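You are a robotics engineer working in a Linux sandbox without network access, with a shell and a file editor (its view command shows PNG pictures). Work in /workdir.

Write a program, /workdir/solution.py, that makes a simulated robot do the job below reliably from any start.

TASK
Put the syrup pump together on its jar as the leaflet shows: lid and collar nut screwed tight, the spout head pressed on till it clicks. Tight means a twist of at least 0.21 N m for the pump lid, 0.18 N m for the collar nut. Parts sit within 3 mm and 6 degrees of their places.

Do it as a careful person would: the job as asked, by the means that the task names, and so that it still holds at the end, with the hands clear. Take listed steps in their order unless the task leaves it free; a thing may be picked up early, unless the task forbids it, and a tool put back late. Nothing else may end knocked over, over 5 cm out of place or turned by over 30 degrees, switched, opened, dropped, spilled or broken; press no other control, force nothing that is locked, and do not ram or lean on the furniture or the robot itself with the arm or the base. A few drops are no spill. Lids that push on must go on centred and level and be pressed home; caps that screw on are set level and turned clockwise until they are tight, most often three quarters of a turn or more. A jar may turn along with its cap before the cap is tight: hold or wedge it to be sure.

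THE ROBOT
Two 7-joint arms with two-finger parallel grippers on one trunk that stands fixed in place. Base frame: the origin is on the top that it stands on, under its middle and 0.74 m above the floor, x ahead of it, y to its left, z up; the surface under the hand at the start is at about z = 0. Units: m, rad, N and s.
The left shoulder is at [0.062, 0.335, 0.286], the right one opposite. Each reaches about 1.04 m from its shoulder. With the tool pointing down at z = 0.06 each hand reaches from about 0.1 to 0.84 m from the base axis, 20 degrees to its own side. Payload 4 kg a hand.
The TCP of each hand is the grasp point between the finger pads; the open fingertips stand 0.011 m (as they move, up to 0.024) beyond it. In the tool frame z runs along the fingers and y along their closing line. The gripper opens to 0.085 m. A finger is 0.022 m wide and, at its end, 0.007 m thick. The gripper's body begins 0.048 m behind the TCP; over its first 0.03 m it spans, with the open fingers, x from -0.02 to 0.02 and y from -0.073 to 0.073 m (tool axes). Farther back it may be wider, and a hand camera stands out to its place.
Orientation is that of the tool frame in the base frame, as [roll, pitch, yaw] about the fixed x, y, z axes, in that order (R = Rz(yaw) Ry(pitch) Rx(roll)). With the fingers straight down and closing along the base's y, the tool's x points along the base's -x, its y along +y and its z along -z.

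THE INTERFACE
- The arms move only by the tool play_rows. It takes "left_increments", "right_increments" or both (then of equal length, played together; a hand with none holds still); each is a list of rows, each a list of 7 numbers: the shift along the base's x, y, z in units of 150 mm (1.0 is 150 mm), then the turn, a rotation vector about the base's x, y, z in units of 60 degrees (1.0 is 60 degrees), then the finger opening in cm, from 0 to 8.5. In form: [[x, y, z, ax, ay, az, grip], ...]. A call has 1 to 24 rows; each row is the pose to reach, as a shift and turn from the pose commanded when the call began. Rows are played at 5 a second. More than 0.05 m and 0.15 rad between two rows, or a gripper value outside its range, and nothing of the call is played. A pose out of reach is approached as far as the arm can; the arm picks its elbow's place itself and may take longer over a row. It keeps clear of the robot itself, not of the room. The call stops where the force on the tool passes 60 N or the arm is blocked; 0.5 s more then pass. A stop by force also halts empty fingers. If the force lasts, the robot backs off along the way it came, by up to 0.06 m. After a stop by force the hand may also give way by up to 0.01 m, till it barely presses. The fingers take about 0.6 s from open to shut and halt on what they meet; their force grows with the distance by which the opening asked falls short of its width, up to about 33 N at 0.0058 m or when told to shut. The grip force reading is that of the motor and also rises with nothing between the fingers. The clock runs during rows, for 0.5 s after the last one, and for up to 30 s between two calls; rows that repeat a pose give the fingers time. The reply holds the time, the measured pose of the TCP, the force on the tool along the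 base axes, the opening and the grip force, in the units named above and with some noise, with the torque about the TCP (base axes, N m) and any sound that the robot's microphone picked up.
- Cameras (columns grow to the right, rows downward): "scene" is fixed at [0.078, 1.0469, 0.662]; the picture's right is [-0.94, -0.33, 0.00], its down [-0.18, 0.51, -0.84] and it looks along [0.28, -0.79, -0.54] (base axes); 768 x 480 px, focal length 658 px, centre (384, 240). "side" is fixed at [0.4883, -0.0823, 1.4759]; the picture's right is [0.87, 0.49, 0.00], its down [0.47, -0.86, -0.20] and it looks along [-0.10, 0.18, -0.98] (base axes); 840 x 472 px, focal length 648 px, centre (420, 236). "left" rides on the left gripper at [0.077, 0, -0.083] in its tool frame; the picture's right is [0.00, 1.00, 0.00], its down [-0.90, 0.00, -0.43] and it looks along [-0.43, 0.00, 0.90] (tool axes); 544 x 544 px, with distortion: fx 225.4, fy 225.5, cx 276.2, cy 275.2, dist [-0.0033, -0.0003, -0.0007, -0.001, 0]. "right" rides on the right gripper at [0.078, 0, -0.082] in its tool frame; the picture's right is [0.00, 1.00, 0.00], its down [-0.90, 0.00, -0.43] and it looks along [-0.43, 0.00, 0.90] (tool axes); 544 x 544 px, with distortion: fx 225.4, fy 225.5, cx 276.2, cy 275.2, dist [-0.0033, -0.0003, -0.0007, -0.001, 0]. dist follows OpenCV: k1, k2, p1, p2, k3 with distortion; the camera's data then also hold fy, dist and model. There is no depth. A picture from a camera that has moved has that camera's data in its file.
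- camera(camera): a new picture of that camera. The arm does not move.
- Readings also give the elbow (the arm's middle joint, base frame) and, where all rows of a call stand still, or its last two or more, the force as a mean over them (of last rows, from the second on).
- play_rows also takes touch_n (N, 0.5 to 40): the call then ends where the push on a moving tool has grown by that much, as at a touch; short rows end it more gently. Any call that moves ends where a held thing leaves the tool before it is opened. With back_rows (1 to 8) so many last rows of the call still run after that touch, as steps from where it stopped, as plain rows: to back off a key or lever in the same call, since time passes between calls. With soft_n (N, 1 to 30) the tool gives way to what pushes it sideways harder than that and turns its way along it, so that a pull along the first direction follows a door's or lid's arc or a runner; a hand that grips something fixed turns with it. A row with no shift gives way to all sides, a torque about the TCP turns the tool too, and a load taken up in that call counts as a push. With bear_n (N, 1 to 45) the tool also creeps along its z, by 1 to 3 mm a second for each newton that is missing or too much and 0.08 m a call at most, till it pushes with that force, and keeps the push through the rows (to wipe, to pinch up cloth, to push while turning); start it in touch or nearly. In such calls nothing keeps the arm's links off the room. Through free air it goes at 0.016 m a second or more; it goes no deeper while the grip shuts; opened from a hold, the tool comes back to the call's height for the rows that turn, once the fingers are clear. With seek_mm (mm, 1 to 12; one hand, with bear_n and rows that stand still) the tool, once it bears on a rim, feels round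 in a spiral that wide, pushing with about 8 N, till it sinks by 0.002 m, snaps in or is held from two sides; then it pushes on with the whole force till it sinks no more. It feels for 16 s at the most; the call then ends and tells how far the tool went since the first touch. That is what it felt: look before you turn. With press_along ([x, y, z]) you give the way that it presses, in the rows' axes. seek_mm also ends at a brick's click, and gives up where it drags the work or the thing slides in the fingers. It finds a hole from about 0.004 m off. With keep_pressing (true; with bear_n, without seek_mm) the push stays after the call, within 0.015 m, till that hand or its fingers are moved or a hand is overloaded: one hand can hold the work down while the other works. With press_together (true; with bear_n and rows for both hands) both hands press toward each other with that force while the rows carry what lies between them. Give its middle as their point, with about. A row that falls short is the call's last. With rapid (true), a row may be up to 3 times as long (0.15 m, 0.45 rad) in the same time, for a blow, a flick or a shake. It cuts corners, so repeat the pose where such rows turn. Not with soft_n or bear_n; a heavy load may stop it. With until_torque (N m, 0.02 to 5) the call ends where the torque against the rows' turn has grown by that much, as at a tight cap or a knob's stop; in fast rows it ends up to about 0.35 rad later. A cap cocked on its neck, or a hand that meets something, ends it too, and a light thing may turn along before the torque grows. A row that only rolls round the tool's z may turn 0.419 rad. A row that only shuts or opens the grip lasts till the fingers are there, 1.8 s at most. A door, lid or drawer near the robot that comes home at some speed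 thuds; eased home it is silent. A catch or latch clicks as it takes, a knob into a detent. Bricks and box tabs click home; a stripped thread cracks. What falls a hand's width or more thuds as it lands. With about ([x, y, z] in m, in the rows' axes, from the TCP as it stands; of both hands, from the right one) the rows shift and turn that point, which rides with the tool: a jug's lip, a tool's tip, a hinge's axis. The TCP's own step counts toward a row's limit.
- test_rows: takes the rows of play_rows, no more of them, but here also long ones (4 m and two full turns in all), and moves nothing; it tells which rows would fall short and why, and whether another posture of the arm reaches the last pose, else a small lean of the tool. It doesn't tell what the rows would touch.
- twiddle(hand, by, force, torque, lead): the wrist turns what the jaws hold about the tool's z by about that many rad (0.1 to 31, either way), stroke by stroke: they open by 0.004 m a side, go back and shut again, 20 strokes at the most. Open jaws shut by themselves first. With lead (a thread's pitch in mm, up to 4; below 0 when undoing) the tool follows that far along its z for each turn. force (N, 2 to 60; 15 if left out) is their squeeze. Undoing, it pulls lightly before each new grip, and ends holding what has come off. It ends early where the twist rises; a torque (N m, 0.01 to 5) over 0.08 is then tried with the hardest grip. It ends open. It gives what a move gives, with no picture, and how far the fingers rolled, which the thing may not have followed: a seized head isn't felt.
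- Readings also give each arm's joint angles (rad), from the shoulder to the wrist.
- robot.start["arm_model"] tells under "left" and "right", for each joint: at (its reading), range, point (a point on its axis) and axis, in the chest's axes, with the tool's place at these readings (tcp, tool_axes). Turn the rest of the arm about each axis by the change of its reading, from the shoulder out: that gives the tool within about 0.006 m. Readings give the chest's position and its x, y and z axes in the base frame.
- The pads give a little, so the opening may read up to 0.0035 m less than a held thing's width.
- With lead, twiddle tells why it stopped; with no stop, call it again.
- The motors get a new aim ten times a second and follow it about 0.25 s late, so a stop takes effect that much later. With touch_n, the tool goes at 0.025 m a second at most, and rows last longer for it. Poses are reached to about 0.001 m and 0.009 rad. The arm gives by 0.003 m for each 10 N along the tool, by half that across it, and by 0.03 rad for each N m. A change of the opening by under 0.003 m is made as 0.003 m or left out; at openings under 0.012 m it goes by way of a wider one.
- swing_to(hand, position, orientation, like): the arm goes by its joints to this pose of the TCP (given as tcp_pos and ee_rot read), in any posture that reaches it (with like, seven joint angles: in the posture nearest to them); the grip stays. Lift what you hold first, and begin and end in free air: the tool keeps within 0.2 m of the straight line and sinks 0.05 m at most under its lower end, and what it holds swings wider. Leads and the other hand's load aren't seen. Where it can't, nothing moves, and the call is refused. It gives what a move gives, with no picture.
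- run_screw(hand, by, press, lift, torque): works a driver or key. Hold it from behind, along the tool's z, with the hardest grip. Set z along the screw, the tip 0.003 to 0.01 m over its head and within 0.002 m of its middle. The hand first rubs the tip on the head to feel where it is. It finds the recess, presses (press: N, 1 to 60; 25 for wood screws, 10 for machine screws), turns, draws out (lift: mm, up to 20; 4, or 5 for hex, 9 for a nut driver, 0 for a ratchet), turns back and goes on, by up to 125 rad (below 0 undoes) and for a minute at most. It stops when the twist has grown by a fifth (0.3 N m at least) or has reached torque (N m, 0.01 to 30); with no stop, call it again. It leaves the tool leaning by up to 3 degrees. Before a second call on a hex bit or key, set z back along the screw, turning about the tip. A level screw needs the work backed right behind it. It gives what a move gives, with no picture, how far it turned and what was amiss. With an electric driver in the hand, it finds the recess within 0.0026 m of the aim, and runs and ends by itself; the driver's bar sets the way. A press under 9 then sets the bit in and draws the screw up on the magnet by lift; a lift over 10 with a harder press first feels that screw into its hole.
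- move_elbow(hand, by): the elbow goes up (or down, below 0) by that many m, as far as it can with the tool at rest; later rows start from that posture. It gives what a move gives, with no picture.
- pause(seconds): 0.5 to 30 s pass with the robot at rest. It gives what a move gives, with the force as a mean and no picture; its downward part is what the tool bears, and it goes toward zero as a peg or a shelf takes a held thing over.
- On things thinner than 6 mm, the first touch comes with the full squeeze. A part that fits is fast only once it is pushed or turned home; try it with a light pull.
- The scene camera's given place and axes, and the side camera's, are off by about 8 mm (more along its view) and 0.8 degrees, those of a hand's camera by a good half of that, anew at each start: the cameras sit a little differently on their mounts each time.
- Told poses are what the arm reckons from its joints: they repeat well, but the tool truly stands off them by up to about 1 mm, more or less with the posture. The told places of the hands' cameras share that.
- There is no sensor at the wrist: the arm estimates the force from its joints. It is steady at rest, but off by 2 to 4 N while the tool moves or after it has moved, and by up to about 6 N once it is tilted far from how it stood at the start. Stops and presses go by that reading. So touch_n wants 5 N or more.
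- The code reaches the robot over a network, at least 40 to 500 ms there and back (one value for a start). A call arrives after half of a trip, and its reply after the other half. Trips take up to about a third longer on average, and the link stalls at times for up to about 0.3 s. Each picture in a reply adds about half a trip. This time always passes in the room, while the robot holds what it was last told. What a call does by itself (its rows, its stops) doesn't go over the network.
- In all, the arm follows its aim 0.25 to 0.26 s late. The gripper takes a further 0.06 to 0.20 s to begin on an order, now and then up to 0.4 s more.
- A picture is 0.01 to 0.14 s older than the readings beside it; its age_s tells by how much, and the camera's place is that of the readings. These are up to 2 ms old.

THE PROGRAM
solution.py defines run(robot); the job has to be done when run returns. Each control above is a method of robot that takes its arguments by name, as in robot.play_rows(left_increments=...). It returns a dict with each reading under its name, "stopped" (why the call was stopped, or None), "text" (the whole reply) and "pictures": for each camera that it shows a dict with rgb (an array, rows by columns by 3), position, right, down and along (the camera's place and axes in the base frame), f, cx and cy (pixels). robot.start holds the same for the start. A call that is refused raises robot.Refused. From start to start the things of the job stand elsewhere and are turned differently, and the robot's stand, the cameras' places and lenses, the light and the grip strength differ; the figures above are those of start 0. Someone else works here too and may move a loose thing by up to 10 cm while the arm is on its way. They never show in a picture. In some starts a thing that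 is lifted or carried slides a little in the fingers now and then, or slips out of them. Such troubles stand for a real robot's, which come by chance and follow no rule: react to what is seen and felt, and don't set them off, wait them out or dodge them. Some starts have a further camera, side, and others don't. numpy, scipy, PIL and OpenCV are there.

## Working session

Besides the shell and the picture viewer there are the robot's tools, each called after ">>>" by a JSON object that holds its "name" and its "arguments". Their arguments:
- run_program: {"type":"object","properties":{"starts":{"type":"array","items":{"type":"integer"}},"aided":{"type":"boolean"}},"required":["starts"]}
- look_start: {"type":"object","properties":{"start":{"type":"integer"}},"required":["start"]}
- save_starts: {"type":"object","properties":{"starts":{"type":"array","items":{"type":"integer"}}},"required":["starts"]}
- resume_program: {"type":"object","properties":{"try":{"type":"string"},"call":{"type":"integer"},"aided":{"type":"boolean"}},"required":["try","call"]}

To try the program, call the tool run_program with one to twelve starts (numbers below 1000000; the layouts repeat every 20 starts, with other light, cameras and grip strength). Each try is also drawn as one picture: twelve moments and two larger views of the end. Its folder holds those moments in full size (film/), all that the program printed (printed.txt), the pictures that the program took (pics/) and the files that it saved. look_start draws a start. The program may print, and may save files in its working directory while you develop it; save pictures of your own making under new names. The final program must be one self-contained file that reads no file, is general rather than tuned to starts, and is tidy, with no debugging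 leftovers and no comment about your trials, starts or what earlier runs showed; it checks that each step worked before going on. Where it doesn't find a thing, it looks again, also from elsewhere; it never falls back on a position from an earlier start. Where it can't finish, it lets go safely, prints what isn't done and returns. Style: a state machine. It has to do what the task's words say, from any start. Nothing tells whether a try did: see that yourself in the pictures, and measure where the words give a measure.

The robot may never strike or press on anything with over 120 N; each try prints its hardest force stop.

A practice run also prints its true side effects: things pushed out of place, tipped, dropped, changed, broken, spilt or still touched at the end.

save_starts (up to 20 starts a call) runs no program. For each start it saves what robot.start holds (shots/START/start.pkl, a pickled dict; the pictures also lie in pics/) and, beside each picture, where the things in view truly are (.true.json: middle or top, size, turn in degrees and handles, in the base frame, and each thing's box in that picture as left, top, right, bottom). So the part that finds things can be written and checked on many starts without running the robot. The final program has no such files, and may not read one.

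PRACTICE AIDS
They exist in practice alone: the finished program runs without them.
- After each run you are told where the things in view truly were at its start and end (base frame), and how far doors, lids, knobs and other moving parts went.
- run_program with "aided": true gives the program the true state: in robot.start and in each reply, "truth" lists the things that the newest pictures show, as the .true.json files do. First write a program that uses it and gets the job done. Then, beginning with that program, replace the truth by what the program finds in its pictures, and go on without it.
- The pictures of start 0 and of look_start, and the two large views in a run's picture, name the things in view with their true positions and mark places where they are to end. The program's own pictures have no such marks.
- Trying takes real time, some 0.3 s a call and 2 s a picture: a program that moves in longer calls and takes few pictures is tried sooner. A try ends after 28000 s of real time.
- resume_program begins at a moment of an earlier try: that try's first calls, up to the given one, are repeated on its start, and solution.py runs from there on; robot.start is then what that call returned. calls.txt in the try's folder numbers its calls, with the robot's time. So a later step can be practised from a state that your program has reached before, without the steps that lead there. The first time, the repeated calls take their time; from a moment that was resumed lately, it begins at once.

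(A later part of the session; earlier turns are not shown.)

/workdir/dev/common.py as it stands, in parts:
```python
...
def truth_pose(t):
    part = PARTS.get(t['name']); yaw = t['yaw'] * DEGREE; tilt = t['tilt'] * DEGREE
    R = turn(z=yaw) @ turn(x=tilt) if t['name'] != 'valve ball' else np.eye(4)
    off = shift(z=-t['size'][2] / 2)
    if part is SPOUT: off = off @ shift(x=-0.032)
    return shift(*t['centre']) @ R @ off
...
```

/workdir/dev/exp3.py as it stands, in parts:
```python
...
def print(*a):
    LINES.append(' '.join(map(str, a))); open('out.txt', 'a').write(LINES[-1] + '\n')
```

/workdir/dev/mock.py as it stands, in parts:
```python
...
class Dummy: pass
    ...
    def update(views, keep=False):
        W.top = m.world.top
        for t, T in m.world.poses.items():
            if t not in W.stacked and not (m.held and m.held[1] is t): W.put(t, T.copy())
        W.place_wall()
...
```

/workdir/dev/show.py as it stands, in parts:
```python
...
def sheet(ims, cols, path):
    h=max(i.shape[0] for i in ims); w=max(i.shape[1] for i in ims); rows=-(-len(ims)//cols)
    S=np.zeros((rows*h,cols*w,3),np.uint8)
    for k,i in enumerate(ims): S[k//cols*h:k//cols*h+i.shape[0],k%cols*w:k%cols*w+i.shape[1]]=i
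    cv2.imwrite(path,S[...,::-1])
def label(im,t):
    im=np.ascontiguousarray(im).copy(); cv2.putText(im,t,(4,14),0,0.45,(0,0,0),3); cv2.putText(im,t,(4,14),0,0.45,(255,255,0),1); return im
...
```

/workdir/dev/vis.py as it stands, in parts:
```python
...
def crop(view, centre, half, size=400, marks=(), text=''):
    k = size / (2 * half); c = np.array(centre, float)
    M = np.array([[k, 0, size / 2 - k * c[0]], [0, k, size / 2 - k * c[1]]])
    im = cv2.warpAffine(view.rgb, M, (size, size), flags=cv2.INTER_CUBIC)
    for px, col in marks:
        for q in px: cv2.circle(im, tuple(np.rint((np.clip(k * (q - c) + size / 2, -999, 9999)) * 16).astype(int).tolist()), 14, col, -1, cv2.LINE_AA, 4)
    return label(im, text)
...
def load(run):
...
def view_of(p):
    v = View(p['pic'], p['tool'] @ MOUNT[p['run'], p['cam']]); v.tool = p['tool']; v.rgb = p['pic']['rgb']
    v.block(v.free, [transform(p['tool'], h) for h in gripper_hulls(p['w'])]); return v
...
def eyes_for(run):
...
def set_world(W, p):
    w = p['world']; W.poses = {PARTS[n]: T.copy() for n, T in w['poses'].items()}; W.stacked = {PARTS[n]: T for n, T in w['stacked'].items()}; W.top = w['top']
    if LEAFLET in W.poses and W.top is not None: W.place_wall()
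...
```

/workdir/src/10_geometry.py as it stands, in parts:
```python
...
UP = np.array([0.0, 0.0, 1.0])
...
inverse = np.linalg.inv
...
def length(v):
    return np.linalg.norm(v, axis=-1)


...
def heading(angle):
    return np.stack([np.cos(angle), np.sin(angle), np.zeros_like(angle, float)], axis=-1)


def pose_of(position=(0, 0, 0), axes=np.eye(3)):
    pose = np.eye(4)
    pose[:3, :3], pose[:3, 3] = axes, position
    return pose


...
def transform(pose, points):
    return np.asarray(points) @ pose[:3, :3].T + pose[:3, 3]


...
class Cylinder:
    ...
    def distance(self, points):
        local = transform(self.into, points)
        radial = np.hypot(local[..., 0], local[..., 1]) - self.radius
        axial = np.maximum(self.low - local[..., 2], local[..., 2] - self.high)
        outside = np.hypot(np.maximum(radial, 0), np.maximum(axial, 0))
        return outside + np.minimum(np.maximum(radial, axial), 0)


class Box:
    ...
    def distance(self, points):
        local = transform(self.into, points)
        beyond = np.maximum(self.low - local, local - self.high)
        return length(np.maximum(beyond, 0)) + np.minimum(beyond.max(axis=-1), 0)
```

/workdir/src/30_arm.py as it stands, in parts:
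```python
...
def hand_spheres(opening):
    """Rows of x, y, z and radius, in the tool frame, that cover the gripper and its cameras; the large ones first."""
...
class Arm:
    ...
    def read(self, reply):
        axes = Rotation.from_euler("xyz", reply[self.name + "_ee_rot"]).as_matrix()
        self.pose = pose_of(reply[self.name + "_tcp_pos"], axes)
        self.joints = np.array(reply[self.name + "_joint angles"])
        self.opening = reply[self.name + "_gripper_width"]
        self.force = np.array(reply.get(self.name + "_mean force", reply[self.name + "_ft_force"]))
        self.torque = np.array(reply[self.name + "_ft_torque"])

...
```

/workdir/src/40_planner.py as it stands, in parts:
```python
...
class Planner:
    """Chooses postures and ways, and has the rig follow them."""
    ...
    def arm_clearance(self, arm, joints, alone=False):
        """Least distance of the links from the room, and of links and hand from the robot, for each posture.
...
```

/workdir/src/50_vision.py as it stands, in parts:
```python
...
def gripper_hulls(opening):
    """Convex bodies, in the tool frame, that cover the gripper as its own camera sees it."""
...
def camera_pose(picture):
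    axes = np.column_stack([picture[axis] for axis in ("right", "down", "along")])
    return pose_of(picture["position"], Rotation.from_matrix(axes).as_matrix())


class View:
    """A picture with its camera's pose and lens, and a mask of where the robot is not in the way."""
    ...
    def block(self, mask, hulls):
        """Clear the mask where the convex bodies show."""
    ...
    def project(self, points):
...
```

```bash
cd /workdir && export OMP_NUM_THREADS=1 && cat > dev/t_miss2.py <<'EOF'
exec(open('/workdir/dev/vis.py').read())
np.set_printoptions(precision=4, suppress=True, linewidth=170)
for run, ns, name in (('014_start74', range(149,158), 'valve ball'), ('014_start76', range(95,104), 'pump barrel'), ('014_start76', range(135,143), 'pump barrel')):
    L = pickle.load(open(f'/workdir/runs/{run}/log.pkl','rb'))
    for e in L:
        if e['n'] in ns and e['call']!='note':
            r = e['reply']; h = 'left' if 'left_increments' in e['args'] or e['args'].get('camera')=='left' else 'right'
            T = {t['name']: t for t in r.get('truth', [])}.get(name)
            print(run, e['n'], e['call'], r.get('clock'), r.get(h+'_tcp_pos'), r.get(h+'_ee_rot'), r.get(h+'_gripper_width'), r.get(h+'_ft_force'), T and (T['centre'], T['yaw'], T['tilt']), len(e['args'].get(h+'_increments', [])), (r.get('stopped') or '')[:30])
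EOF
python3 dev/t_miss2.py
```

```text
014_start74 149 play_rows 285.7 [0.1906, -0.0253, 0.0609] [3.14, 0.004, -1.567] 0.0245 [-0.8, -1.0, 0.9] ([0.192, -0.025, 0.007], -128.0, 0) 2 
014_start74 150 play_rows 286.6 [0.1907, -0.0252, 0.0613] [-3.141, 0.002, -1.567] 0.0245 [-0.8, -1.0, 1.2] ([0.192, -0.025, 0.007], -128.0, 0) 1 
014_start74 151 camera None None None None None ([0.192, -0.025, 0.007], -128.0, 0) 0 
014_start74 152 play_rows 287.8 [0.1912, -0.0254, 0.0561] [3.14, 0.002, -1.559] 0.0245 [-1.3, -1.4, 1.1] ([0.192, -0.025, 0.007], -128.0, 0) 1 
014_start74 153 play_rows 289.7 [0.1912, -0.0255, 0.0346] [3.14, 0.005, -1.559] 0.0245 [-0.7, -3.1, 1.5] ([0.192, -0.025, 0.007], -128.0, 0) 6 stopped in row 6 (left hand): 
014_start74 154 play_rows 290.6 [0.1911, -0.025, 0.0346] [3.14, 0.007, -1.558] 0.0245 [-0.2, -2.1, 0.8] ([0.192, -0.025, 0.007], -128.0, 0) 1 
014_start74 155 play_rows 291.6 [0.1912, -0.0253, 0.0347] [3.14, 0.005, -1.559] 0.0245 [-0.2, -2.5, 0.3] ([0.192, -0.025, 0.007], -128.0, 0) 2 
014_start74 156 play_rows 292.7 [0.1917, -0.026, 0.0853] [-3.142, 0.003, -1.559] 0.0245 [0.3, -2.2, -0.3] ([0.192, -0.025, 0.007], -128.0, 0) 2 
014_start74 157 play_rows 295.6 [0.1236, 0.0887, 0.4497] [-3.141, -0.005, -1.312] 0.0245 [-0.5, 0.0, -0.1] ([0.192, -0.025, 0.007], -128.0, 0) 10 
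014_start76 95 play_rows 178.1 [0.4612, -0.0594, 0.0614] [-3.141, -0.208, -1.227] 0.0385 [-0.8, 1.5, -1.0] ([0.473, -0.094, 0.014], -161.0, 87) 2 
014_start76 96 play_rows 179.0 [0.461, -0.0592, 0.0618] [-3.141, -0.206, -1.227] 0.0385 [-0.8, 1.5, -1.4] ([0.473, -0.094, 0.014], -161.0, 87) 1 
014_start76 97 camera None None None None None ([0.473, -0.094, 0.014], -161.0, 87) 0 
014_start76 98 play_rows 180.3 [0.4613, -0.0587, 0.0574] [-3.141, -0.206, -1.227] 0.0385 [-1.1, 0.6, 0.9] ([0.473, -0.094, 0.014], -161.0, 87) 1 
014_start76 99 play_rows 182.1 [0.4621, -0.061, 0.0463] [3.14, -0.192, -1.223] 0.0385 [-0.4, -1.7, 0.6] ([0.473, -0.094, 0.014], -161.0, 87) 7 stopped in row 6 (right hand):
014_start76 100 play_rows 183.0 [0.462, -0.0606, 0.0464] [3.138, -0.192, -1.222] 0.0385 [-0.4, 1.1, 0.8] ([0.473, -0.094, 0.014], -161.0, 87) 1 
014_start76 101 play_rows 184.1 [0.4621, -0.0608, 0.0465] [3.14, -0.196, -1.222] 0.0385 [-0.6, 2.0, 0.9] ([0.473, -0.094, 0.014], -161.0, 87) 2 
014_start76 102 play_rows 185.2 [0.459, -0.0519, 0.0952] [-3.14, -0.192, -1.224] 0.0385 [-1.2, -0.3, -3.0] ([0.473, -0.094, 0.014], -161.0, 87) 2 
014_start76 103 play_rows 190.9 [0.4065, -0.1841, 0.3281] [3.14, -0.044, 1.77] 0.0847 [-1.0, 0.3, -1.1] ([0.473, -0.094, 0.014], -161.0, 87) 24 
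014_start76 135 play_rows 250.3 [0.4602, -0.0592, 0.0618] [3.137, -0.209, -1.227] 0.0385 [0.2, -0.4, 1.0] ([0.473, -0.094, 0.014], -161.0, 87) 2 
014_start76 136 play_rows 251.2 [0.4601, -0.0593, 0.0618] [3.138, -0.211, -1.227] 0.0385 [0.2, -0.4, 0.9] ([0.473, -0.094, 0.014], -161.0, 87) 1 
014_start76 137 camera None None None None None ([0.473, -0.094, 0.014], -161.0, 87) 0 
014_start76 138 play_rows 252.6 [0.4604, -0.0593, 0.0571] [3.138, -0.209, -1.227] 0.0385 [-0.7, -1.6, 1.7] ([0.473, -0.094, 0.014], -161.0, 87) 1 
014_start76 139 play_rows 254.3 [0.4614, -0.0613, 0.0471] [3.138, -0.208, -1.225] 0.0385 [-0.8, -0.1, 3.2] ([0.473, -0.094, 0.014], -161.0, 87) 7 stopped in row 5 (left hand): 
014_start76 140 play_rows 255.2 [0.4614, -0.0613, 0.0471] [3.138, -0.206, -1.225] 0.0385 [-0.6, -0.2, 3.2] ([0.473, -0.094, 0.014], -161.0, 87) 1 
014_start76 141 play_rows 256.3 [0.4614, -0.0613, 0.047] [3.138, -0.206, -1.225] 0.0385 [-0.7, -0.2, 3.3] ([0.473, -0.094, 0.014], -161.0, 87) 2 
014_start76 142 play_rows 257.4 [0.458, -0.0512, 0.0957] [3.138, -0.211, -1.227] 0.0385 [-0.7, -1.7, -1.0] ([0.473, -0.094, 0.014], -161.0, 87) 2 
```

```bash
cd /workdir && export OMP_NUM_THREADS=1 && cat > dev/t_miss3.py <<'EOF'
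exec(open('/workdir/dev/vis.py').read())
np.set_printoptions(precision=4, suppress=True, linewidth=170)
ims=[]
for run, n, h in (('014_start74', 153, 'left'), ('014_start76', 99, 'right'), ('014_start76', 139, 'left')):
    P, eyes, look = eyes_for(run); W = eyes.world
    L = pickle.load(open(f'/workdir/runs/{run}/log.pkl','rb'))
    e = [e for e in L if e['n']==n and e['call']!='note'][0]; r = e['reply']
    pe = [e for e in L if e['n']==n-2 and e['call']!='note'][0]
    set_world(W, pe)
    for a in eyes.rig.arms: a.read(r)
    arm = eyes.rig.arms[h=='right']
    S = hand_spheres(arm.opening); C = transform(arm.pose, S[:,:3])
    print(run, n, 'joints', arm.joints, 'elbow', r[h+'_elbow'], 'torque', r[h+'_ft_torque'])
    for th, pose in W.poses.items():
        d = np.min([s.distance(transform(inverse(pose), C)) for s in th.solids], axis=0) - S[:,3]
        if d.min()<0.03: print('   ', th.name, pose[:3,3], 'clear %.1f'%(1000*d.min()), S[d.argmin()])
    pl = Planner(eyes.rig, W); print('   arm clearance', pl.arm_clearance(arm, arm.joints[None]))
    p = [p for p in P if p['n']==n-2][0] if 'n' in P[0] else None
    if p: ims.append(label(p['pic']['rgb'].copy(), f'{run} {n}'))
sheet(ims, 3, 'view/s.png')
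EOF
python3 dev/t_miss3.py; cat dev/show.py | head -30
```

```text
014_start74 153 joints [ 0.934  0.668 -0.394  2.063  0.51   0.511 -0.145] elbow [0.2191, 0.1247, 0.618] torque [0.46, -0.15, -0.01]
    syrup jar [0.1707 0.0805 0.    ] clear 15.9 [ 0.     0.    -0.1    0.042]
    valve ball [ 0.191  -0.0252 -0.    ] clear 5.1 [0.     0.0158 0.0205 0.0035]
    pump lid [0.1707 0.0805 0.105 ] clear 11.1 [ 0.     0.    -0.1    0.042]
import sys, pickle, numpy as np, cv2
def pics(run):
    L = pickle.load(open(f'/workdir/runs/{run}/log.pkl','rb')); out=[]; last=L[0]['reply']
    for e in L:
        r=e['reply']
        if 'clock' in r: last=r
        if e['call']=='camera':
            for k,p in r['pictures'].items(): out.append(dict(n=e['n'],tag=e['tag'],cam=k,pic=p,last=last,truth=r.get('truth'),world=e.get('world')))
    return out
def sheet(ims, cols, path):
    h=max(i.shape[0] for i in ims); w=max(i.shape[1] for i in ims); rows=-(-len(ims)//cols)
    S=np.zeros((rows*h,cols*w,3),np.uint8)
    for k,i in enumerate(ims): S[k//cols*h:k//cols*h+i.shape[0],k%cols*w:k%cols*w+i.shape[1]]=i
    cv2.imwrite(path,S[...,::-1])
def label(im,t):
    im=np.ascontiguousarray(im).copy(); cv2.putText(im,t,(4,14),0,0.45,(0,0,0),3); cv2.putText(im,t,(4,14),0,0.45,(255,255,0),1); return im
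if __name__=='__main__':
    P=pics(sys.argv[1])
    if len(sys.argv)==2:
        for i,p in enumerate(P): print(i,p['n'],p['tag'],p['cam'])
    else:
        idx=[int(a) for a in sys.argv[2].split(',')]
        sheet([label(P[i]['pic']['rgb'],f"{i} {P[i]['tag']} {P[i]['cam']}") for i in idx],int(sys.argv[3]) if len(sys.argv)>3 else 3,'/workdir/view/s.png')Traceback (most recent call last):
  File "/workdir/dev/t_miss3.py", line 17, in <module>
    pl = Planner(eyes.rig, W); print('   arm clearance', pl.arm_clearance(arm, arm.joints[None]))
                                                         ~~~~~~~~~~~~~~~~^^^^^^^^^^^^^^^^^^^^^^^
  File "/workdir/src/40_planner.py", line 57, in arm_clearance
    other = self.rig.other(arm)
            ^^^^^^^^^^^^^^
AttributeError: 'FakeRig' object has no attribute 'other'
```

```bash
cd /workdir && export OMP_NUM_THREADS=1 && sed -i 's/^    def picture(s, arm): return s.p\[.pic.\]/&\n    def other(s, arm): return s.arms[arm is s.arms[0]]/' dev/vis.py && python3 dev/t_miss3.py
```

```text
014_start74 153 joints [ 0.934  0.668 -0.394  2.063  0.51   0.511 -0.145] elbow [0.2191, 0.1247, 0.618] torque [0.46, -0.15, -0.01]
    syrup jar [0.1707 0.0805 0.    ] clear 15.9 [ 0.     0.    -0.1    0.042]
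    valve ball [ 0.191  -0.0252 -0.    ] clear 5.1 [0.     0.0158 0.0205 0.0035]
    pump lid [0.1707 0.0805 0.105 ] clear 11.1 [ 0.     0.    -0.1    0.042]
   arm clearance [0.0614]
014_start76 99 joints [ 0.675  0.777 -0.042  1.644  0.29   0.812 -2.138] elbow [0.2929, -0.1499, 0.586] torque [0.38, 0.08, 0.01]
    syrup jar [ 0.3723  0.0165 -0.0005] clear 15.0 [ 0.     0.    -0.1    0.042]
    pump barrel [ 0.4969 -0.158   0.0101] clear 7.1 [-0.0075  0.0227  0.0191  0.0035]
    pump lid [0.3723 0.0165 0.1045] clear 9.9 [ 0.     0.    -0.1    0.042]
   arm clearance [0.0587]
014_start76 139 joints [ 0.553  0.803 -0.26   1.628  0.157  0.553  0.38 ] elbow [0.32, 0.1761, 0.5788] torque [0.32, -0.01, 0.08]
    syrup jar [ 0.3713  0.0162 -0.0003] clear 14.4 [ 0.     0.    -0.1    0.042]
    pump barrel [ 0.4957 -0.1584  0.0099] clear 7.4 [-0.0075  0.0227  0.0191  0.0035]
    pump lid [0.3713 0.0162 0.1047] clear 9.2 [ 0.     0.    -0.1    0.042]
   arm clearance [0.0573]
```

```bash
cd /workdir && export OMP_NUM_THREADS=1 && cat >> dev/t_miss3.py <<'EOF'
for run, n, h in (('014_start74', 153, 'left'), ('014_start76', 99, 'right'), ('014_start76', 139, 'left')):
    L = pickle.load(open(f'/workdir/runs/{run}/log.pkl','rb'))
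    r = [e for e in L if e['n']==n and e['call']!='note'][0]['reply']
    tool = pose_of(r[h+'_tcp_pos'], Rotation.from_euler('xyz', r[h+'_ee_rot']).as_matrix())
    T = {}
    for e in L:
        if e['n'] <= n: T.update({t['name']: t for t in e['reply'].get('truth', [])})
    lid = truth_pose(T['pump lid']); rim = transform(inverse(tool) @ lid, heading(np.arange(72)*np.pi/36)*0.058 + UP*0.0133)
    i = np.argsort(length(rim[:, :2]))[:9]; print(run, lid[:3,3]); print(rim[np.sort(i)]*1000)
EOF
python3 dev/t_miss3.py | tail -33; python3 dev/show.py 004_start9 | head -40
```

```text
    pump barrel [ 0.4957 -0.1584  0.0099] clear 7.4 [-0.0075  0.0227  0.0191  0.0035]
    pump lid [0.3713 0.0162 0.1047] clear 9.2 [ 0.     0.    -0.1    0.042]
   arm clearance [0.0573]
014_start74 [0.171  0.081  0.1055]
[[-49.9763  28.8243 -83.9054]
 [-49.3443  23.8041 -83.9165]
 [-49.1522  18.7479 -83.9255]
 [-49.4015  13.6942 -83.9323]
 [-50.0903   8.6815 -83.9369]
 [-51.2134   3.7478 -83.9391]
 [-52.7621  -1.0692 -83.939 ]
 [-54.7248  -5.7328 -83.9367]
 [-57.0865 -10.2077 -83.932 ]]
014_start76 [0.372  0.016  0.1055]
[[-31.6941  46.4582 -79.9444]
 [-32.9438  41.5615 -80.1952]
 [-34.6077  36.7945 -80.5262]
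 [-36.6732  32.1936 -80.9351]
 [-39.1245  27.7937 -81.4186]
 [-41.9429  23.6282 -81.9731]
 [-45.1071  19.729  -82.5944]
 [-48.5929  16.1256 -83.2778]
 [-52.3739  12.8456 -84.018 ]]
014_start76 [0.372  0.016  0.1055]
[[-30.5283  45.9493 -79.558 ]
 [-31.7835  41.0558 -79.8405]
 [-33.4514  36.293  -80.2096]
 [-35.5191  31.6972 -80.6625]
 [-37.9711  27.3034 -81.1958]
 [-40.7886  23.145  -81.8054]
 [-43.9501  19.2537 -82.4866]
 [-47.4317  15.659  -83.2343]
 [-51.2068  12.3884 -84.0428]]Traceback (most recent call last):
  File "/workdir/dev/show.py", line 18, in <module>
    P=pics(sys.argv[1])
  File "/workdir/dev/show.py", line 3, in pics
    L = pickle.load(open(f'/workdir/runs/{run}/log.pkl','rb')); out=[]; last=L[0]['reply']
                                                                             ~~~~^^^^^^^^^
KeyError: 'reply'
```

```bash
cd /workdir && export OMP_NUM_THREADS=1 && cat > dev/t_hand.py <<'EOF'
exec(open('/workdir/dev/vis.py').read())
# find pictures in which the other gripper is seen large
best=[]
for run in ['014_start74','014_start76','014_start78','014_start81']:
    P = load(run)
    for p in P:
        o = 'left' if p['cam']=='right' else 'right'; l = p['last']
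        tool = pose_of(l[o+'_tcp_pos'], Rotation.from_euler('xyz', l[o+'_ee_rot']).as_matrix())
        v = view_of(p); c = transform(tool,(0,0,-0.09)); px = v.project(c)
        if (c-v.eye)@v.pose[:3,2]>0.05 and (px>40).all() and (px<504).all():
            best.append((length(c-v.eye), run, p['i'], transform(inverse(tool), v.eye).round(2), v, tool))
best.sort(key=lambda b:b[0]); ims=[]
for b in best[:8]:
    print(b[:4]); v, tool = b[4:]
    c = transform(tool,(0,0,-0.09)); ims.append(crop(v, v.project(c), 0.16*225/b[0]*1.3, 400, [(v.project(transform(tool, np.array([(0,0,0),(0,0,-.084),(-.05,.02,-.084),(-.037,.032,-.081)]))),(255,0,0))]))
sheet(ims,4,'view/s.png')
EOF
python3 dev/t_hand.py
```

```text
Traceback (most recent call last):
  File "/workdir/dev/t_hand.py", line 16, in <module>
    sheet(ims,4,'view/s.png')
    ~~~~~^^^^^^^^^^^^^^^^^^^^
  File "/workdir/dev/show.py", line 11, in sheet
    h=max(i.shape[0] for i in ims); w=max(i.shape[1] for i in ims); rows=-(-len(ims)//cols)
ValueError: max() iterable argument is empty
```

View /workdir/view/s.png

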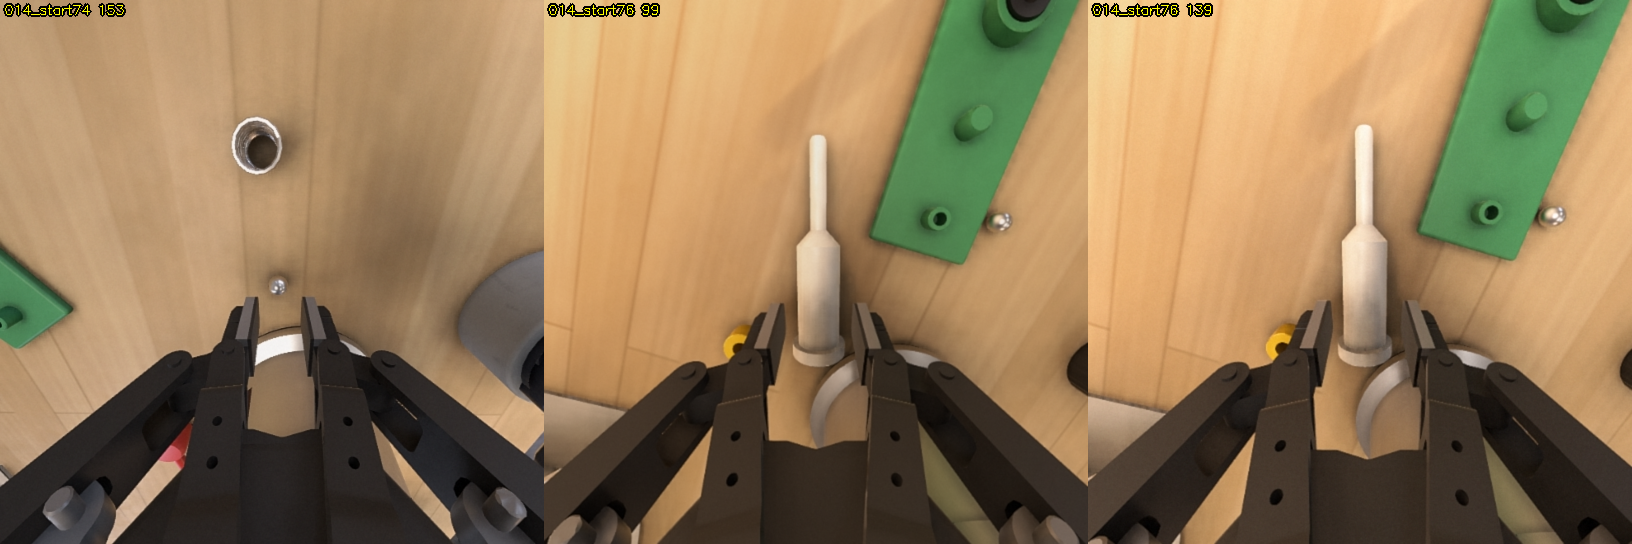

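```bash
cd /workdir && export OMP_NUM_THREADS=1 && cat > dev/t_hand.py <<'EOF'
exec(open('/workdir/dev/vis.py').read())
ims=[]
for s in (0,1,2,3,4,5,6,7):
    st = pickle.load(open(f'/workdir/shots/{s}/start.pkl','rb'))
    pic = st['pictures']['scene']; v = View(pic, camera_pose(pic)); v.rgb = pic['rgb']
    for o in ('left','right'):
        tool = pose_of(st[o+'_tcp_pos'], Rotation.from_euler('xyz', st[o+'_ee_rot']).as_matrix())
        c = transform(tool,(0,0,-0.1)); px = v.project(c); d = length(c-v.eye)
        if (px>30).all() and (px<(740,450)).all() and (c-v.eye)@v.pose[:3,2]>0.05:
            e = transform(inverse(tool), v.eye).round(2); print(s,o,d,e)
            ims.append((d, crop(v, px, 0.15*v.focal[0]/d, 520, [(v.project(transform(tool, np.array([(0,0,0),(0,0,-.084),(-.05,.02,-.084),(-.037,.032,-.081),(0,0,-.168)]))),(255,0,0))], f'{s} {o} {e}')))
ims.sort(key=lambda i:i[0])
sheet([i[1] for i in ims[:6]],3,'view/s.png')
EOF
python3 dev/t_hand.py
```

```text
0 left 0.6982872791633834 [ 0.33  0.57 -0.33]
1 left 0.7194306300267109 [-0.52  0.26 -0.52]
1 right 0.95244275748237 [-0.48  0.66 -0.59]
2 left 0.7409458886471647 [-0.53  0.16 -0.59]
2 right 0.9150251465045773 [-0.47  0.54 -0.67]
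3 left 0.8799068808264994 [-0.73  0.31 -0.49]
3 right 1.045655608894654 [-0.72  0.64 -0.51]
4 left 1.2813081557256698 [ 0.94  0.65 -0.68]
4 right 1.5134657098168607 [ 0.98  1.01 -0.65]
5 right 0.823301276264095 [ 0.58 -0.24 -0.63]
6 left 1.1579275900375208 [ 0.68 -0.62 -0.81]
6 right 1.002795797044209 [ 0.59 -0.3  -0.85]
7 left 1.0341408925634283 [ 0.64 -0.64 -0.59]
7 right 0.7941334103115995 [ 0.61 -0.25 -0.55]
```

View /workdir/view/s.png

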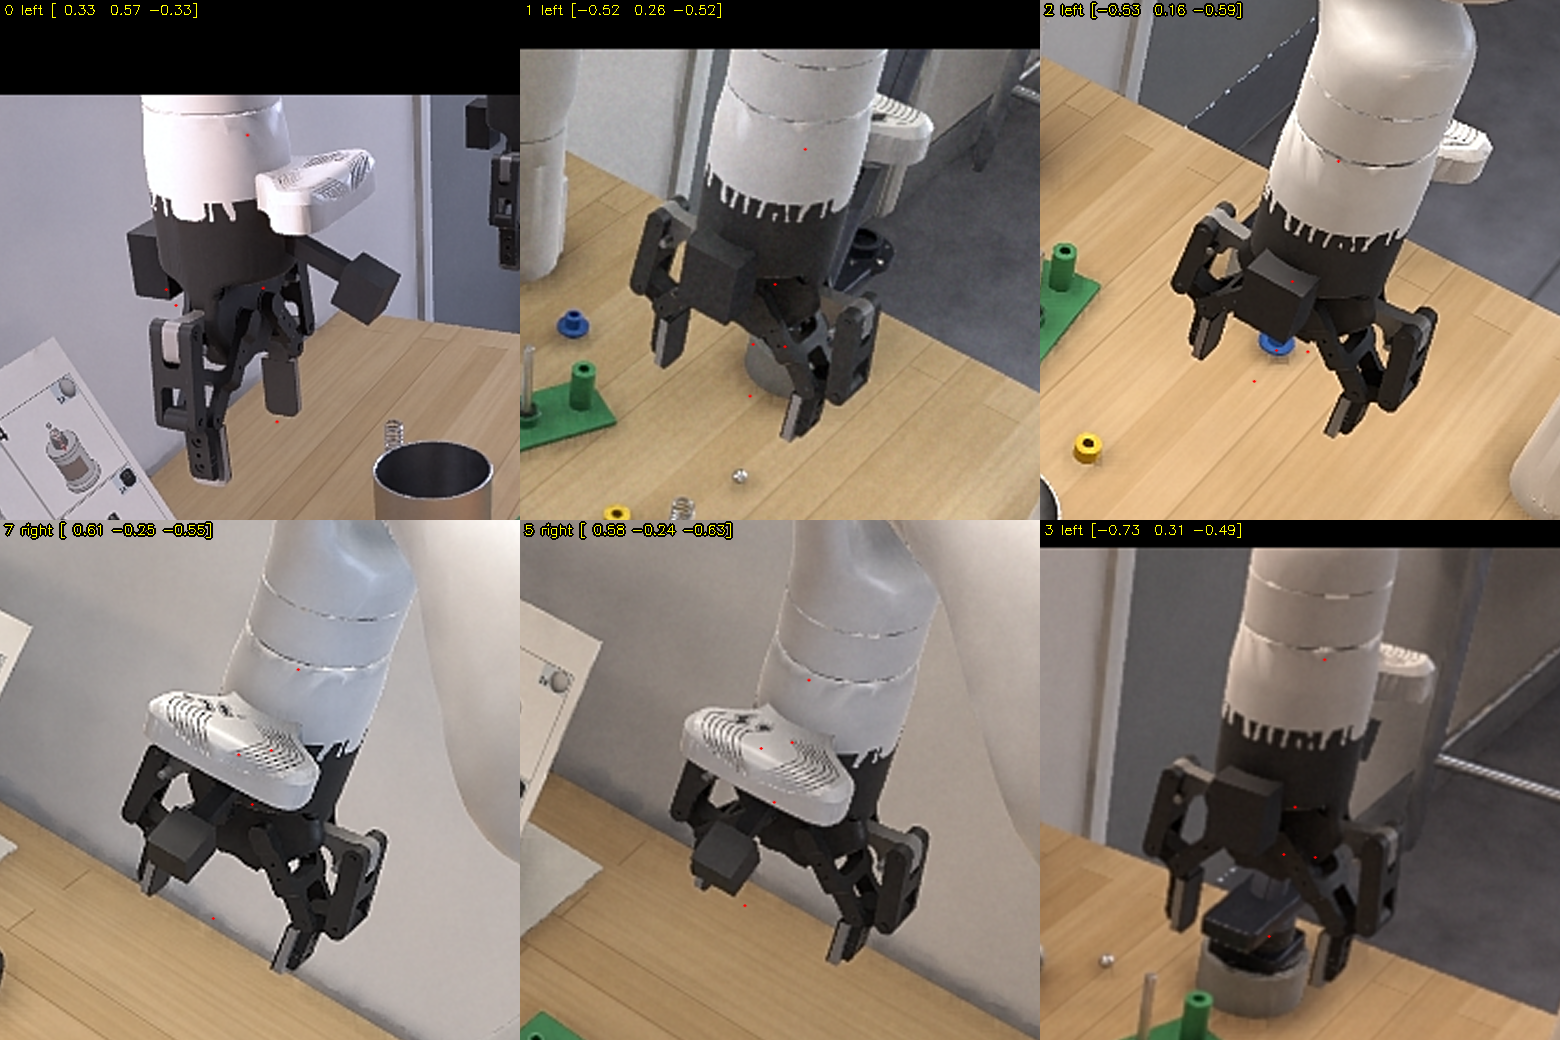

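```bash
cd /workdir && export OMP_NUM_THREADS=1 && cat > dev/t_hand.py <<'EOF'
exec(open('/workdir/dev/vis.py').read())
import itertools
ims=[]
lo, hi = np.array(eval(sys.argv[1]))/1000, np.array(eval(sys.argv[2]))/1000
for s,o in ((0,'left'),(1,'left'),(2,'left'),(1,'right'),(2,'right'),(3,'left')):
    st = pickle.load(open(f'/workdir/shots/{s}/start.pkl','rb'))
    pic = st['pictures']['scene']; v = View(pic, camera_pose(pic)); v.rgb = pic['rgb']
    tool = pose_of(st[o+'_tcp_pos'], Rotation.from_euler('xyz', st[o+'_ee_rot']).as_matrix())
    # dark silhouette alignment
    H = gripper_hulls(0.085)[:6]
    dark = (v.tones.mean(2) < 75).astype(np.float32)
    m = np.ones(dark.shape, np.uint8); v.block(m, [transform(tool,h) for h in H[:4]]); ys,xs = np.nonzero(m==0)
    best = max(((dark[np.clip(ys+dy,0,479),np.clip(xs+dx,0,767)].mean(),dx,dy) for dx in range(-25,26) for dy in range(-25,26)))
    d = np.array(best[1:]); print(s,o,best)
    c = transform(tool,(0,0,-0.07)); dist = length(c-v.eye)
    C = np.where(list(np.ndindex(2,2,2)), hi, lo); E = np.vstack([a+np.linspace(0,1,12)[:,None]*(b-a) for a,b in itertools.combinations(C,2) if np.count_nonzero(a-b)==1])
    ims.append(crop(v, v.project(c)+d, 0.1*v.focal[0]/dist, 520, [(v.project(transform(tool,E))+d,(255,0,0)), (v.project(transform(tool,np.vstack(H[:2])))+d,(0,255,0))], f'{s} {o}'))
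sheet(ims,3,'view/s.png')
EOF
python3 dev/t_hand.py "(-58,-19,-125)" "(-36,19,-83)"
```

```text
0 left (np.float32(0.90454125), -20, -22)
1 left (np.float32(0.91396224), 5, -25)
2 left (np.float32(0.8484849), 25, -19)
1 right (np.float32(0.9229209), -11, -25)
2 right (np.float32(0.9323232), 16, -18)
3 left (np.float32(0.9859736), 22, -25)
```

View /workdir/view/s.png

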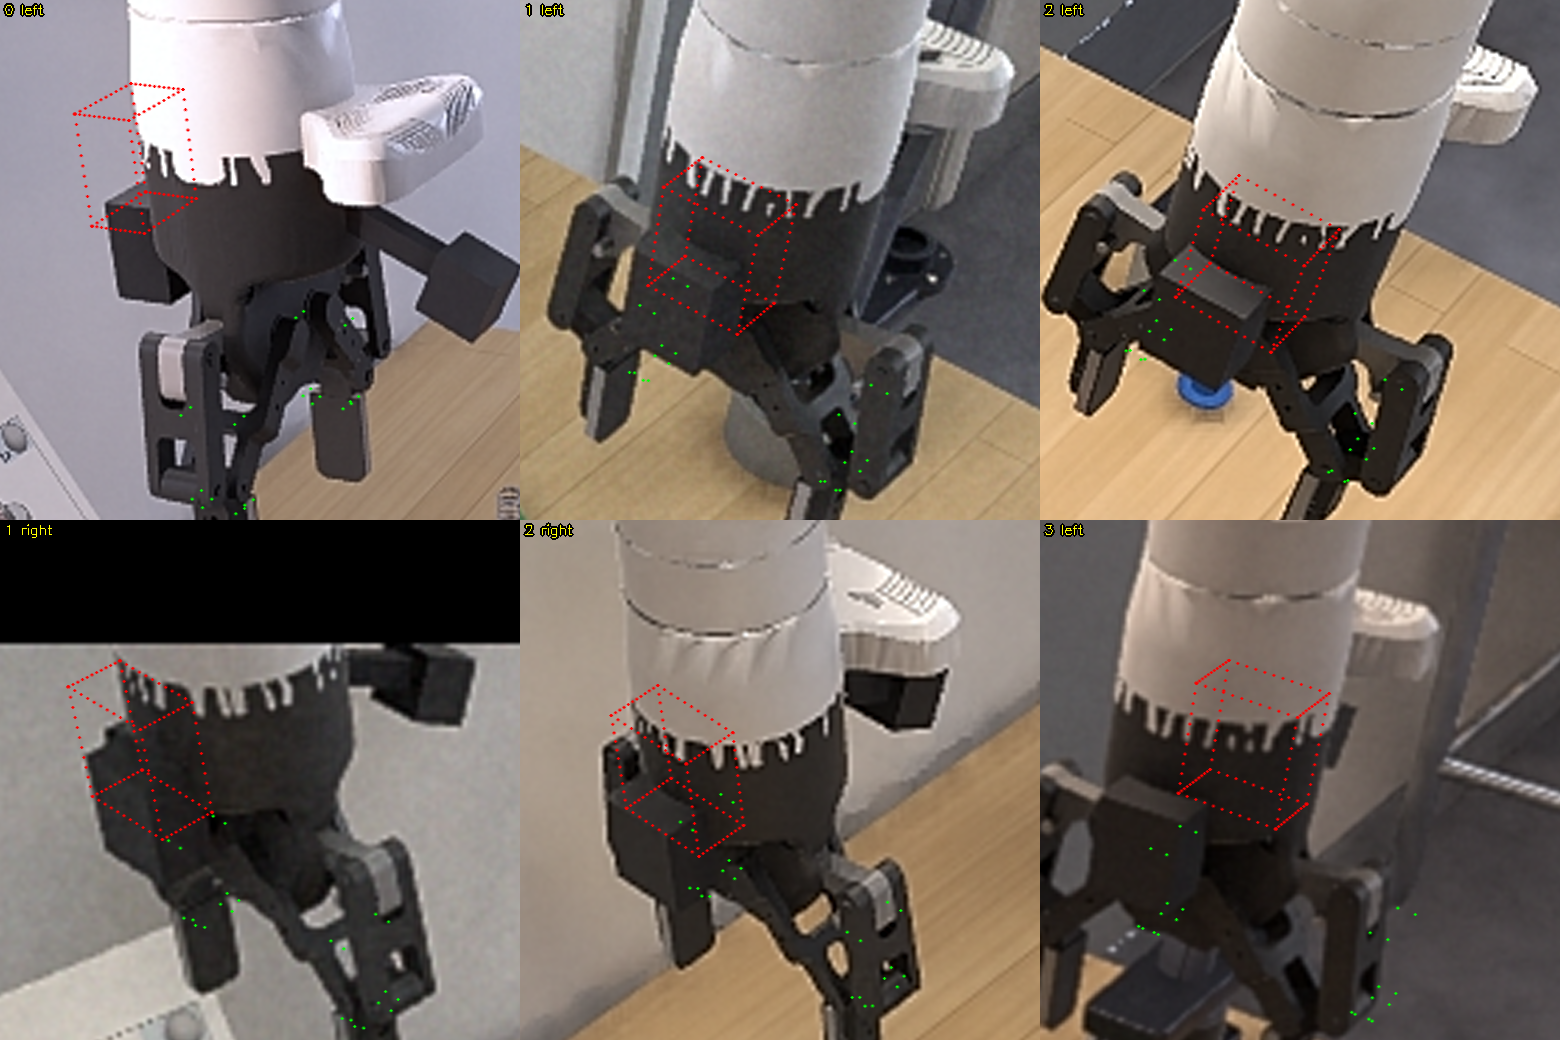

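```bash
cd /workdir && export OMP_NUM_THREADS=1 && cat dev/t_slips.py; cat > dev/t_mover.py <<'EOF'
import pickle, glob, sys, numpy as np
for f in sorted(glob.glob('/workdir/runs/01[0-9]_*/log.pkl')):
    if not any(p in f for p in sys.argv[1:]): continue
    L = pickle.load(open(f,'rb')); last={}; prev=None
    for e in L:
        r = e['reply']
        if 'clock' not in r: continue
        for t in r.get('truth', []):
            c = np.array(t['centre']); n=t['name']
            if n in last:
                d = np.linalg.norm(c-last[n][0])
                held = any(np.linalg.norm(np.array(q[h+'_tcp_pos'])-x)<0.09 and q[h+'_grip_force']>15 for h in ('left','right') for q,x in ((r,c),(prev,last[n][0]),(prev,c)))
                if d>0.006 and not held and abs(c[2]-last[n][0][2])<0.004 and last[n][1]>=prev['clock']:
                    print(f.split('/')[-2], e['n'], e['tag'], 't', r['clock'], n, 'moved %.0f'%(1000*d), last[n][0], 'hands', [round(float(np.linalg.norm(np.array(r[h+'_tcp_pos'])-c)),2) for h in ('left','right')])
                elif d>0.006 and not held and abs(c[2]-last[n][0][2])<0.004:
                    print(f.split('/')[-2], e['n'], e['tag'], 't', last[n][1], '..', r['clock'], n, 'moved %.0f'%(1000*d), last[n][0])
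            last[n]=(c,r['clock'])
        prev=r
EOF
python3 dev/t_mover.py 010_ 011_ 012_ 013_ 014_
```

```text
import pickle, sys, glob, numpy as np
np.set_printoptions(precision=3, suppress=True, linewidth=200)
for d in sorted(sum((glob.glob(f'/workdir/runs/{a}*') for a in sys.argv[1:]), [])):
    try: L=pickle.load(open(d+'/log.pkl','rb'))
    except Exception: continue
    last=-9
    for i,e in enumerate(L):
        st=e['reply'].get('stopped') or ''
        if 'left the tool' in st and i>last+3:
            last=i; hand='left' if 'left hand' in st else 'right'; name=e['tag'].partition(' ')[2]
            g=max(j for j in range(i) if L[j]['tag'].startswith('grip')); 
            def tr(rng):
                for j in rng:
                    for t in L[j]['reply'].get('truth',[]):
                        if t['name']==name: return t['centre'], t['tilt']
            rows=e['args'].get(hand+'_increments',[])
            prev=[x for x in L[:i] if hand+'_tcp_pos' in x['reply']][-1]['reply']
            print(d[-11:], e['tag'], st[:18], f"of {len(rows)} t since grip {e['reply']['clock']-L[g]['reply']['clock']:.1f}", 'grip at', np.array(L[g]['reply'][hand+'_tcp_pos']), 'from', np.array(prev[hand+'_tcp_pos']), 'stop', np.array(e['reply'][hand+'_tcp_pos']), 'ends', tr(range(min(len(L)-1,i+28),i,-1)))
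010_start41 15 survey3 t 24.8 pump lid moved 59 [0.619 0.045 0.022] hands [0.09, 0.58]
010_start41 17 hover pump lid t 26.8 pump lid moved 19 [0.656 0.091 0.022] hands [0.09, 0.59]
010_start43 108 hover guide bush t 174.5 guide bush moved 65 [0.472 0.126 0.013] hands [0.08, 0.73]
010_start43 109 hover guide bush t 176.0 guide bush moved 15 [0.417 0.16  0.013] hands [0.08, 0.73]
010_start44 25 look pump lid t 40.1 spout head moved 131 [0.413 0.063 0.013] hands [0.54, 0.38]
010_start47 98 down pump plunger t 172.5 valve ball moved 20 [0.256 0.205 0.019] hands [0.54, 0.19]
010_start47 99 down pump plunger t 173.9 valve ball moved 15 [0.26  0.185 0.019] hands [0.55, 0.26]
010_start49 16 survey3 t 25.5 pump lid moved 59 [0.411 0.307 0.022] hands [0.12, 0.66]
010_start49 18 hover pump lid t 30.8 pump lid moved 33 [0.438 0.254 0.022] hands [0.1, 0.64]
011_start60 98 approach pump lid t 199.3 syrup jar moved 10 [0.4   0.196 0.063] hands [0.13, 0.71]
011_start60 98 approach pump lid t 199.3 pump lid moved 11 [0.356 0.257 0.058] hands [0.06, 0.76]
013_start63 174 recover pump plunger t 325.7 pump plunger moved 78 [ 0.21  -0.173  0.008] hands [0.76, 0.33]
013_start63 382 approach portion ring t 751.0 portion ring moved 61 [0.33  0.127 0.008] hands [0.08, 0.59]
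013_start63 383 approach portion ring t 752.0 portion ring moved 17 [0.342 0.067 0.008] hands [0.1, 0.58]
013_start68 215 approach collar nut t 329.8 collar nut moved 76 [0.156 0.282 0.014] hands [0.09, 0.67]
013_start68 216 approach collar nut t 330.6 collar nut moved 10 [0.15  0.206 0.014] hands [0.1, 0.66]
013_start72 26 approach pump lid t 54.8 pump lid moved 42 [ 0.736 -0.102  0.022] hands [0.66, 0.1]
013_start72 27 approach pump lid t 55.8 pump lid moved 30 [ 0.773 -0.122  0.022] hands [0.69, 0.12]
014_start73 297 approach portion ring t 534.3 portion ring moved 61 [0.37  0.022 0.008] hands [0.08, 0.55]
014_start74 27 approach pump lid t 51.5 pump lid moved 58 [0.337 0.393 0.022] hands [0.08, 0.74]
014_start76 280 approach guide bush t 478.2 guide bush moved 56 [0.176 0.05  0.013] hands [0.07, 0.66]
014_start77 329 approach spout head t 564.3 spout head moved 76 [0.095 0.445 0.013] hands [0.06, 0.88]
014_start78 289 approach portion ring t 527.1 portion ring moved 52 [0.217 0.076 0.008] hands [0.08, 0.6]
014_start80 39 recover pump lid t 77.0 pump lid moved 22 [0.743 0.323 0.065] hands [0.27, 0.72]
014_start81 192 approach guide bush t 310.5 guide bush moved 49 [ 0.116 -0.2    0.013] hands [0.57, 0.13]
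014_start81 193 approach guide bush t 311.3 guide bush moved 25 [ 0.125 -0.248  0.013] hands [0.58, 0.15]
014_start82 189 approach guide bush t 357.1 guide bush moved 49 [0.081 0.048 0.013] hands [0.1, 0.59]
014_start82 190 approach guide bush t 358.1 guide bush moved 49 [ 0.08  -0.001  0.013] hands [0.12, 0.57]
```

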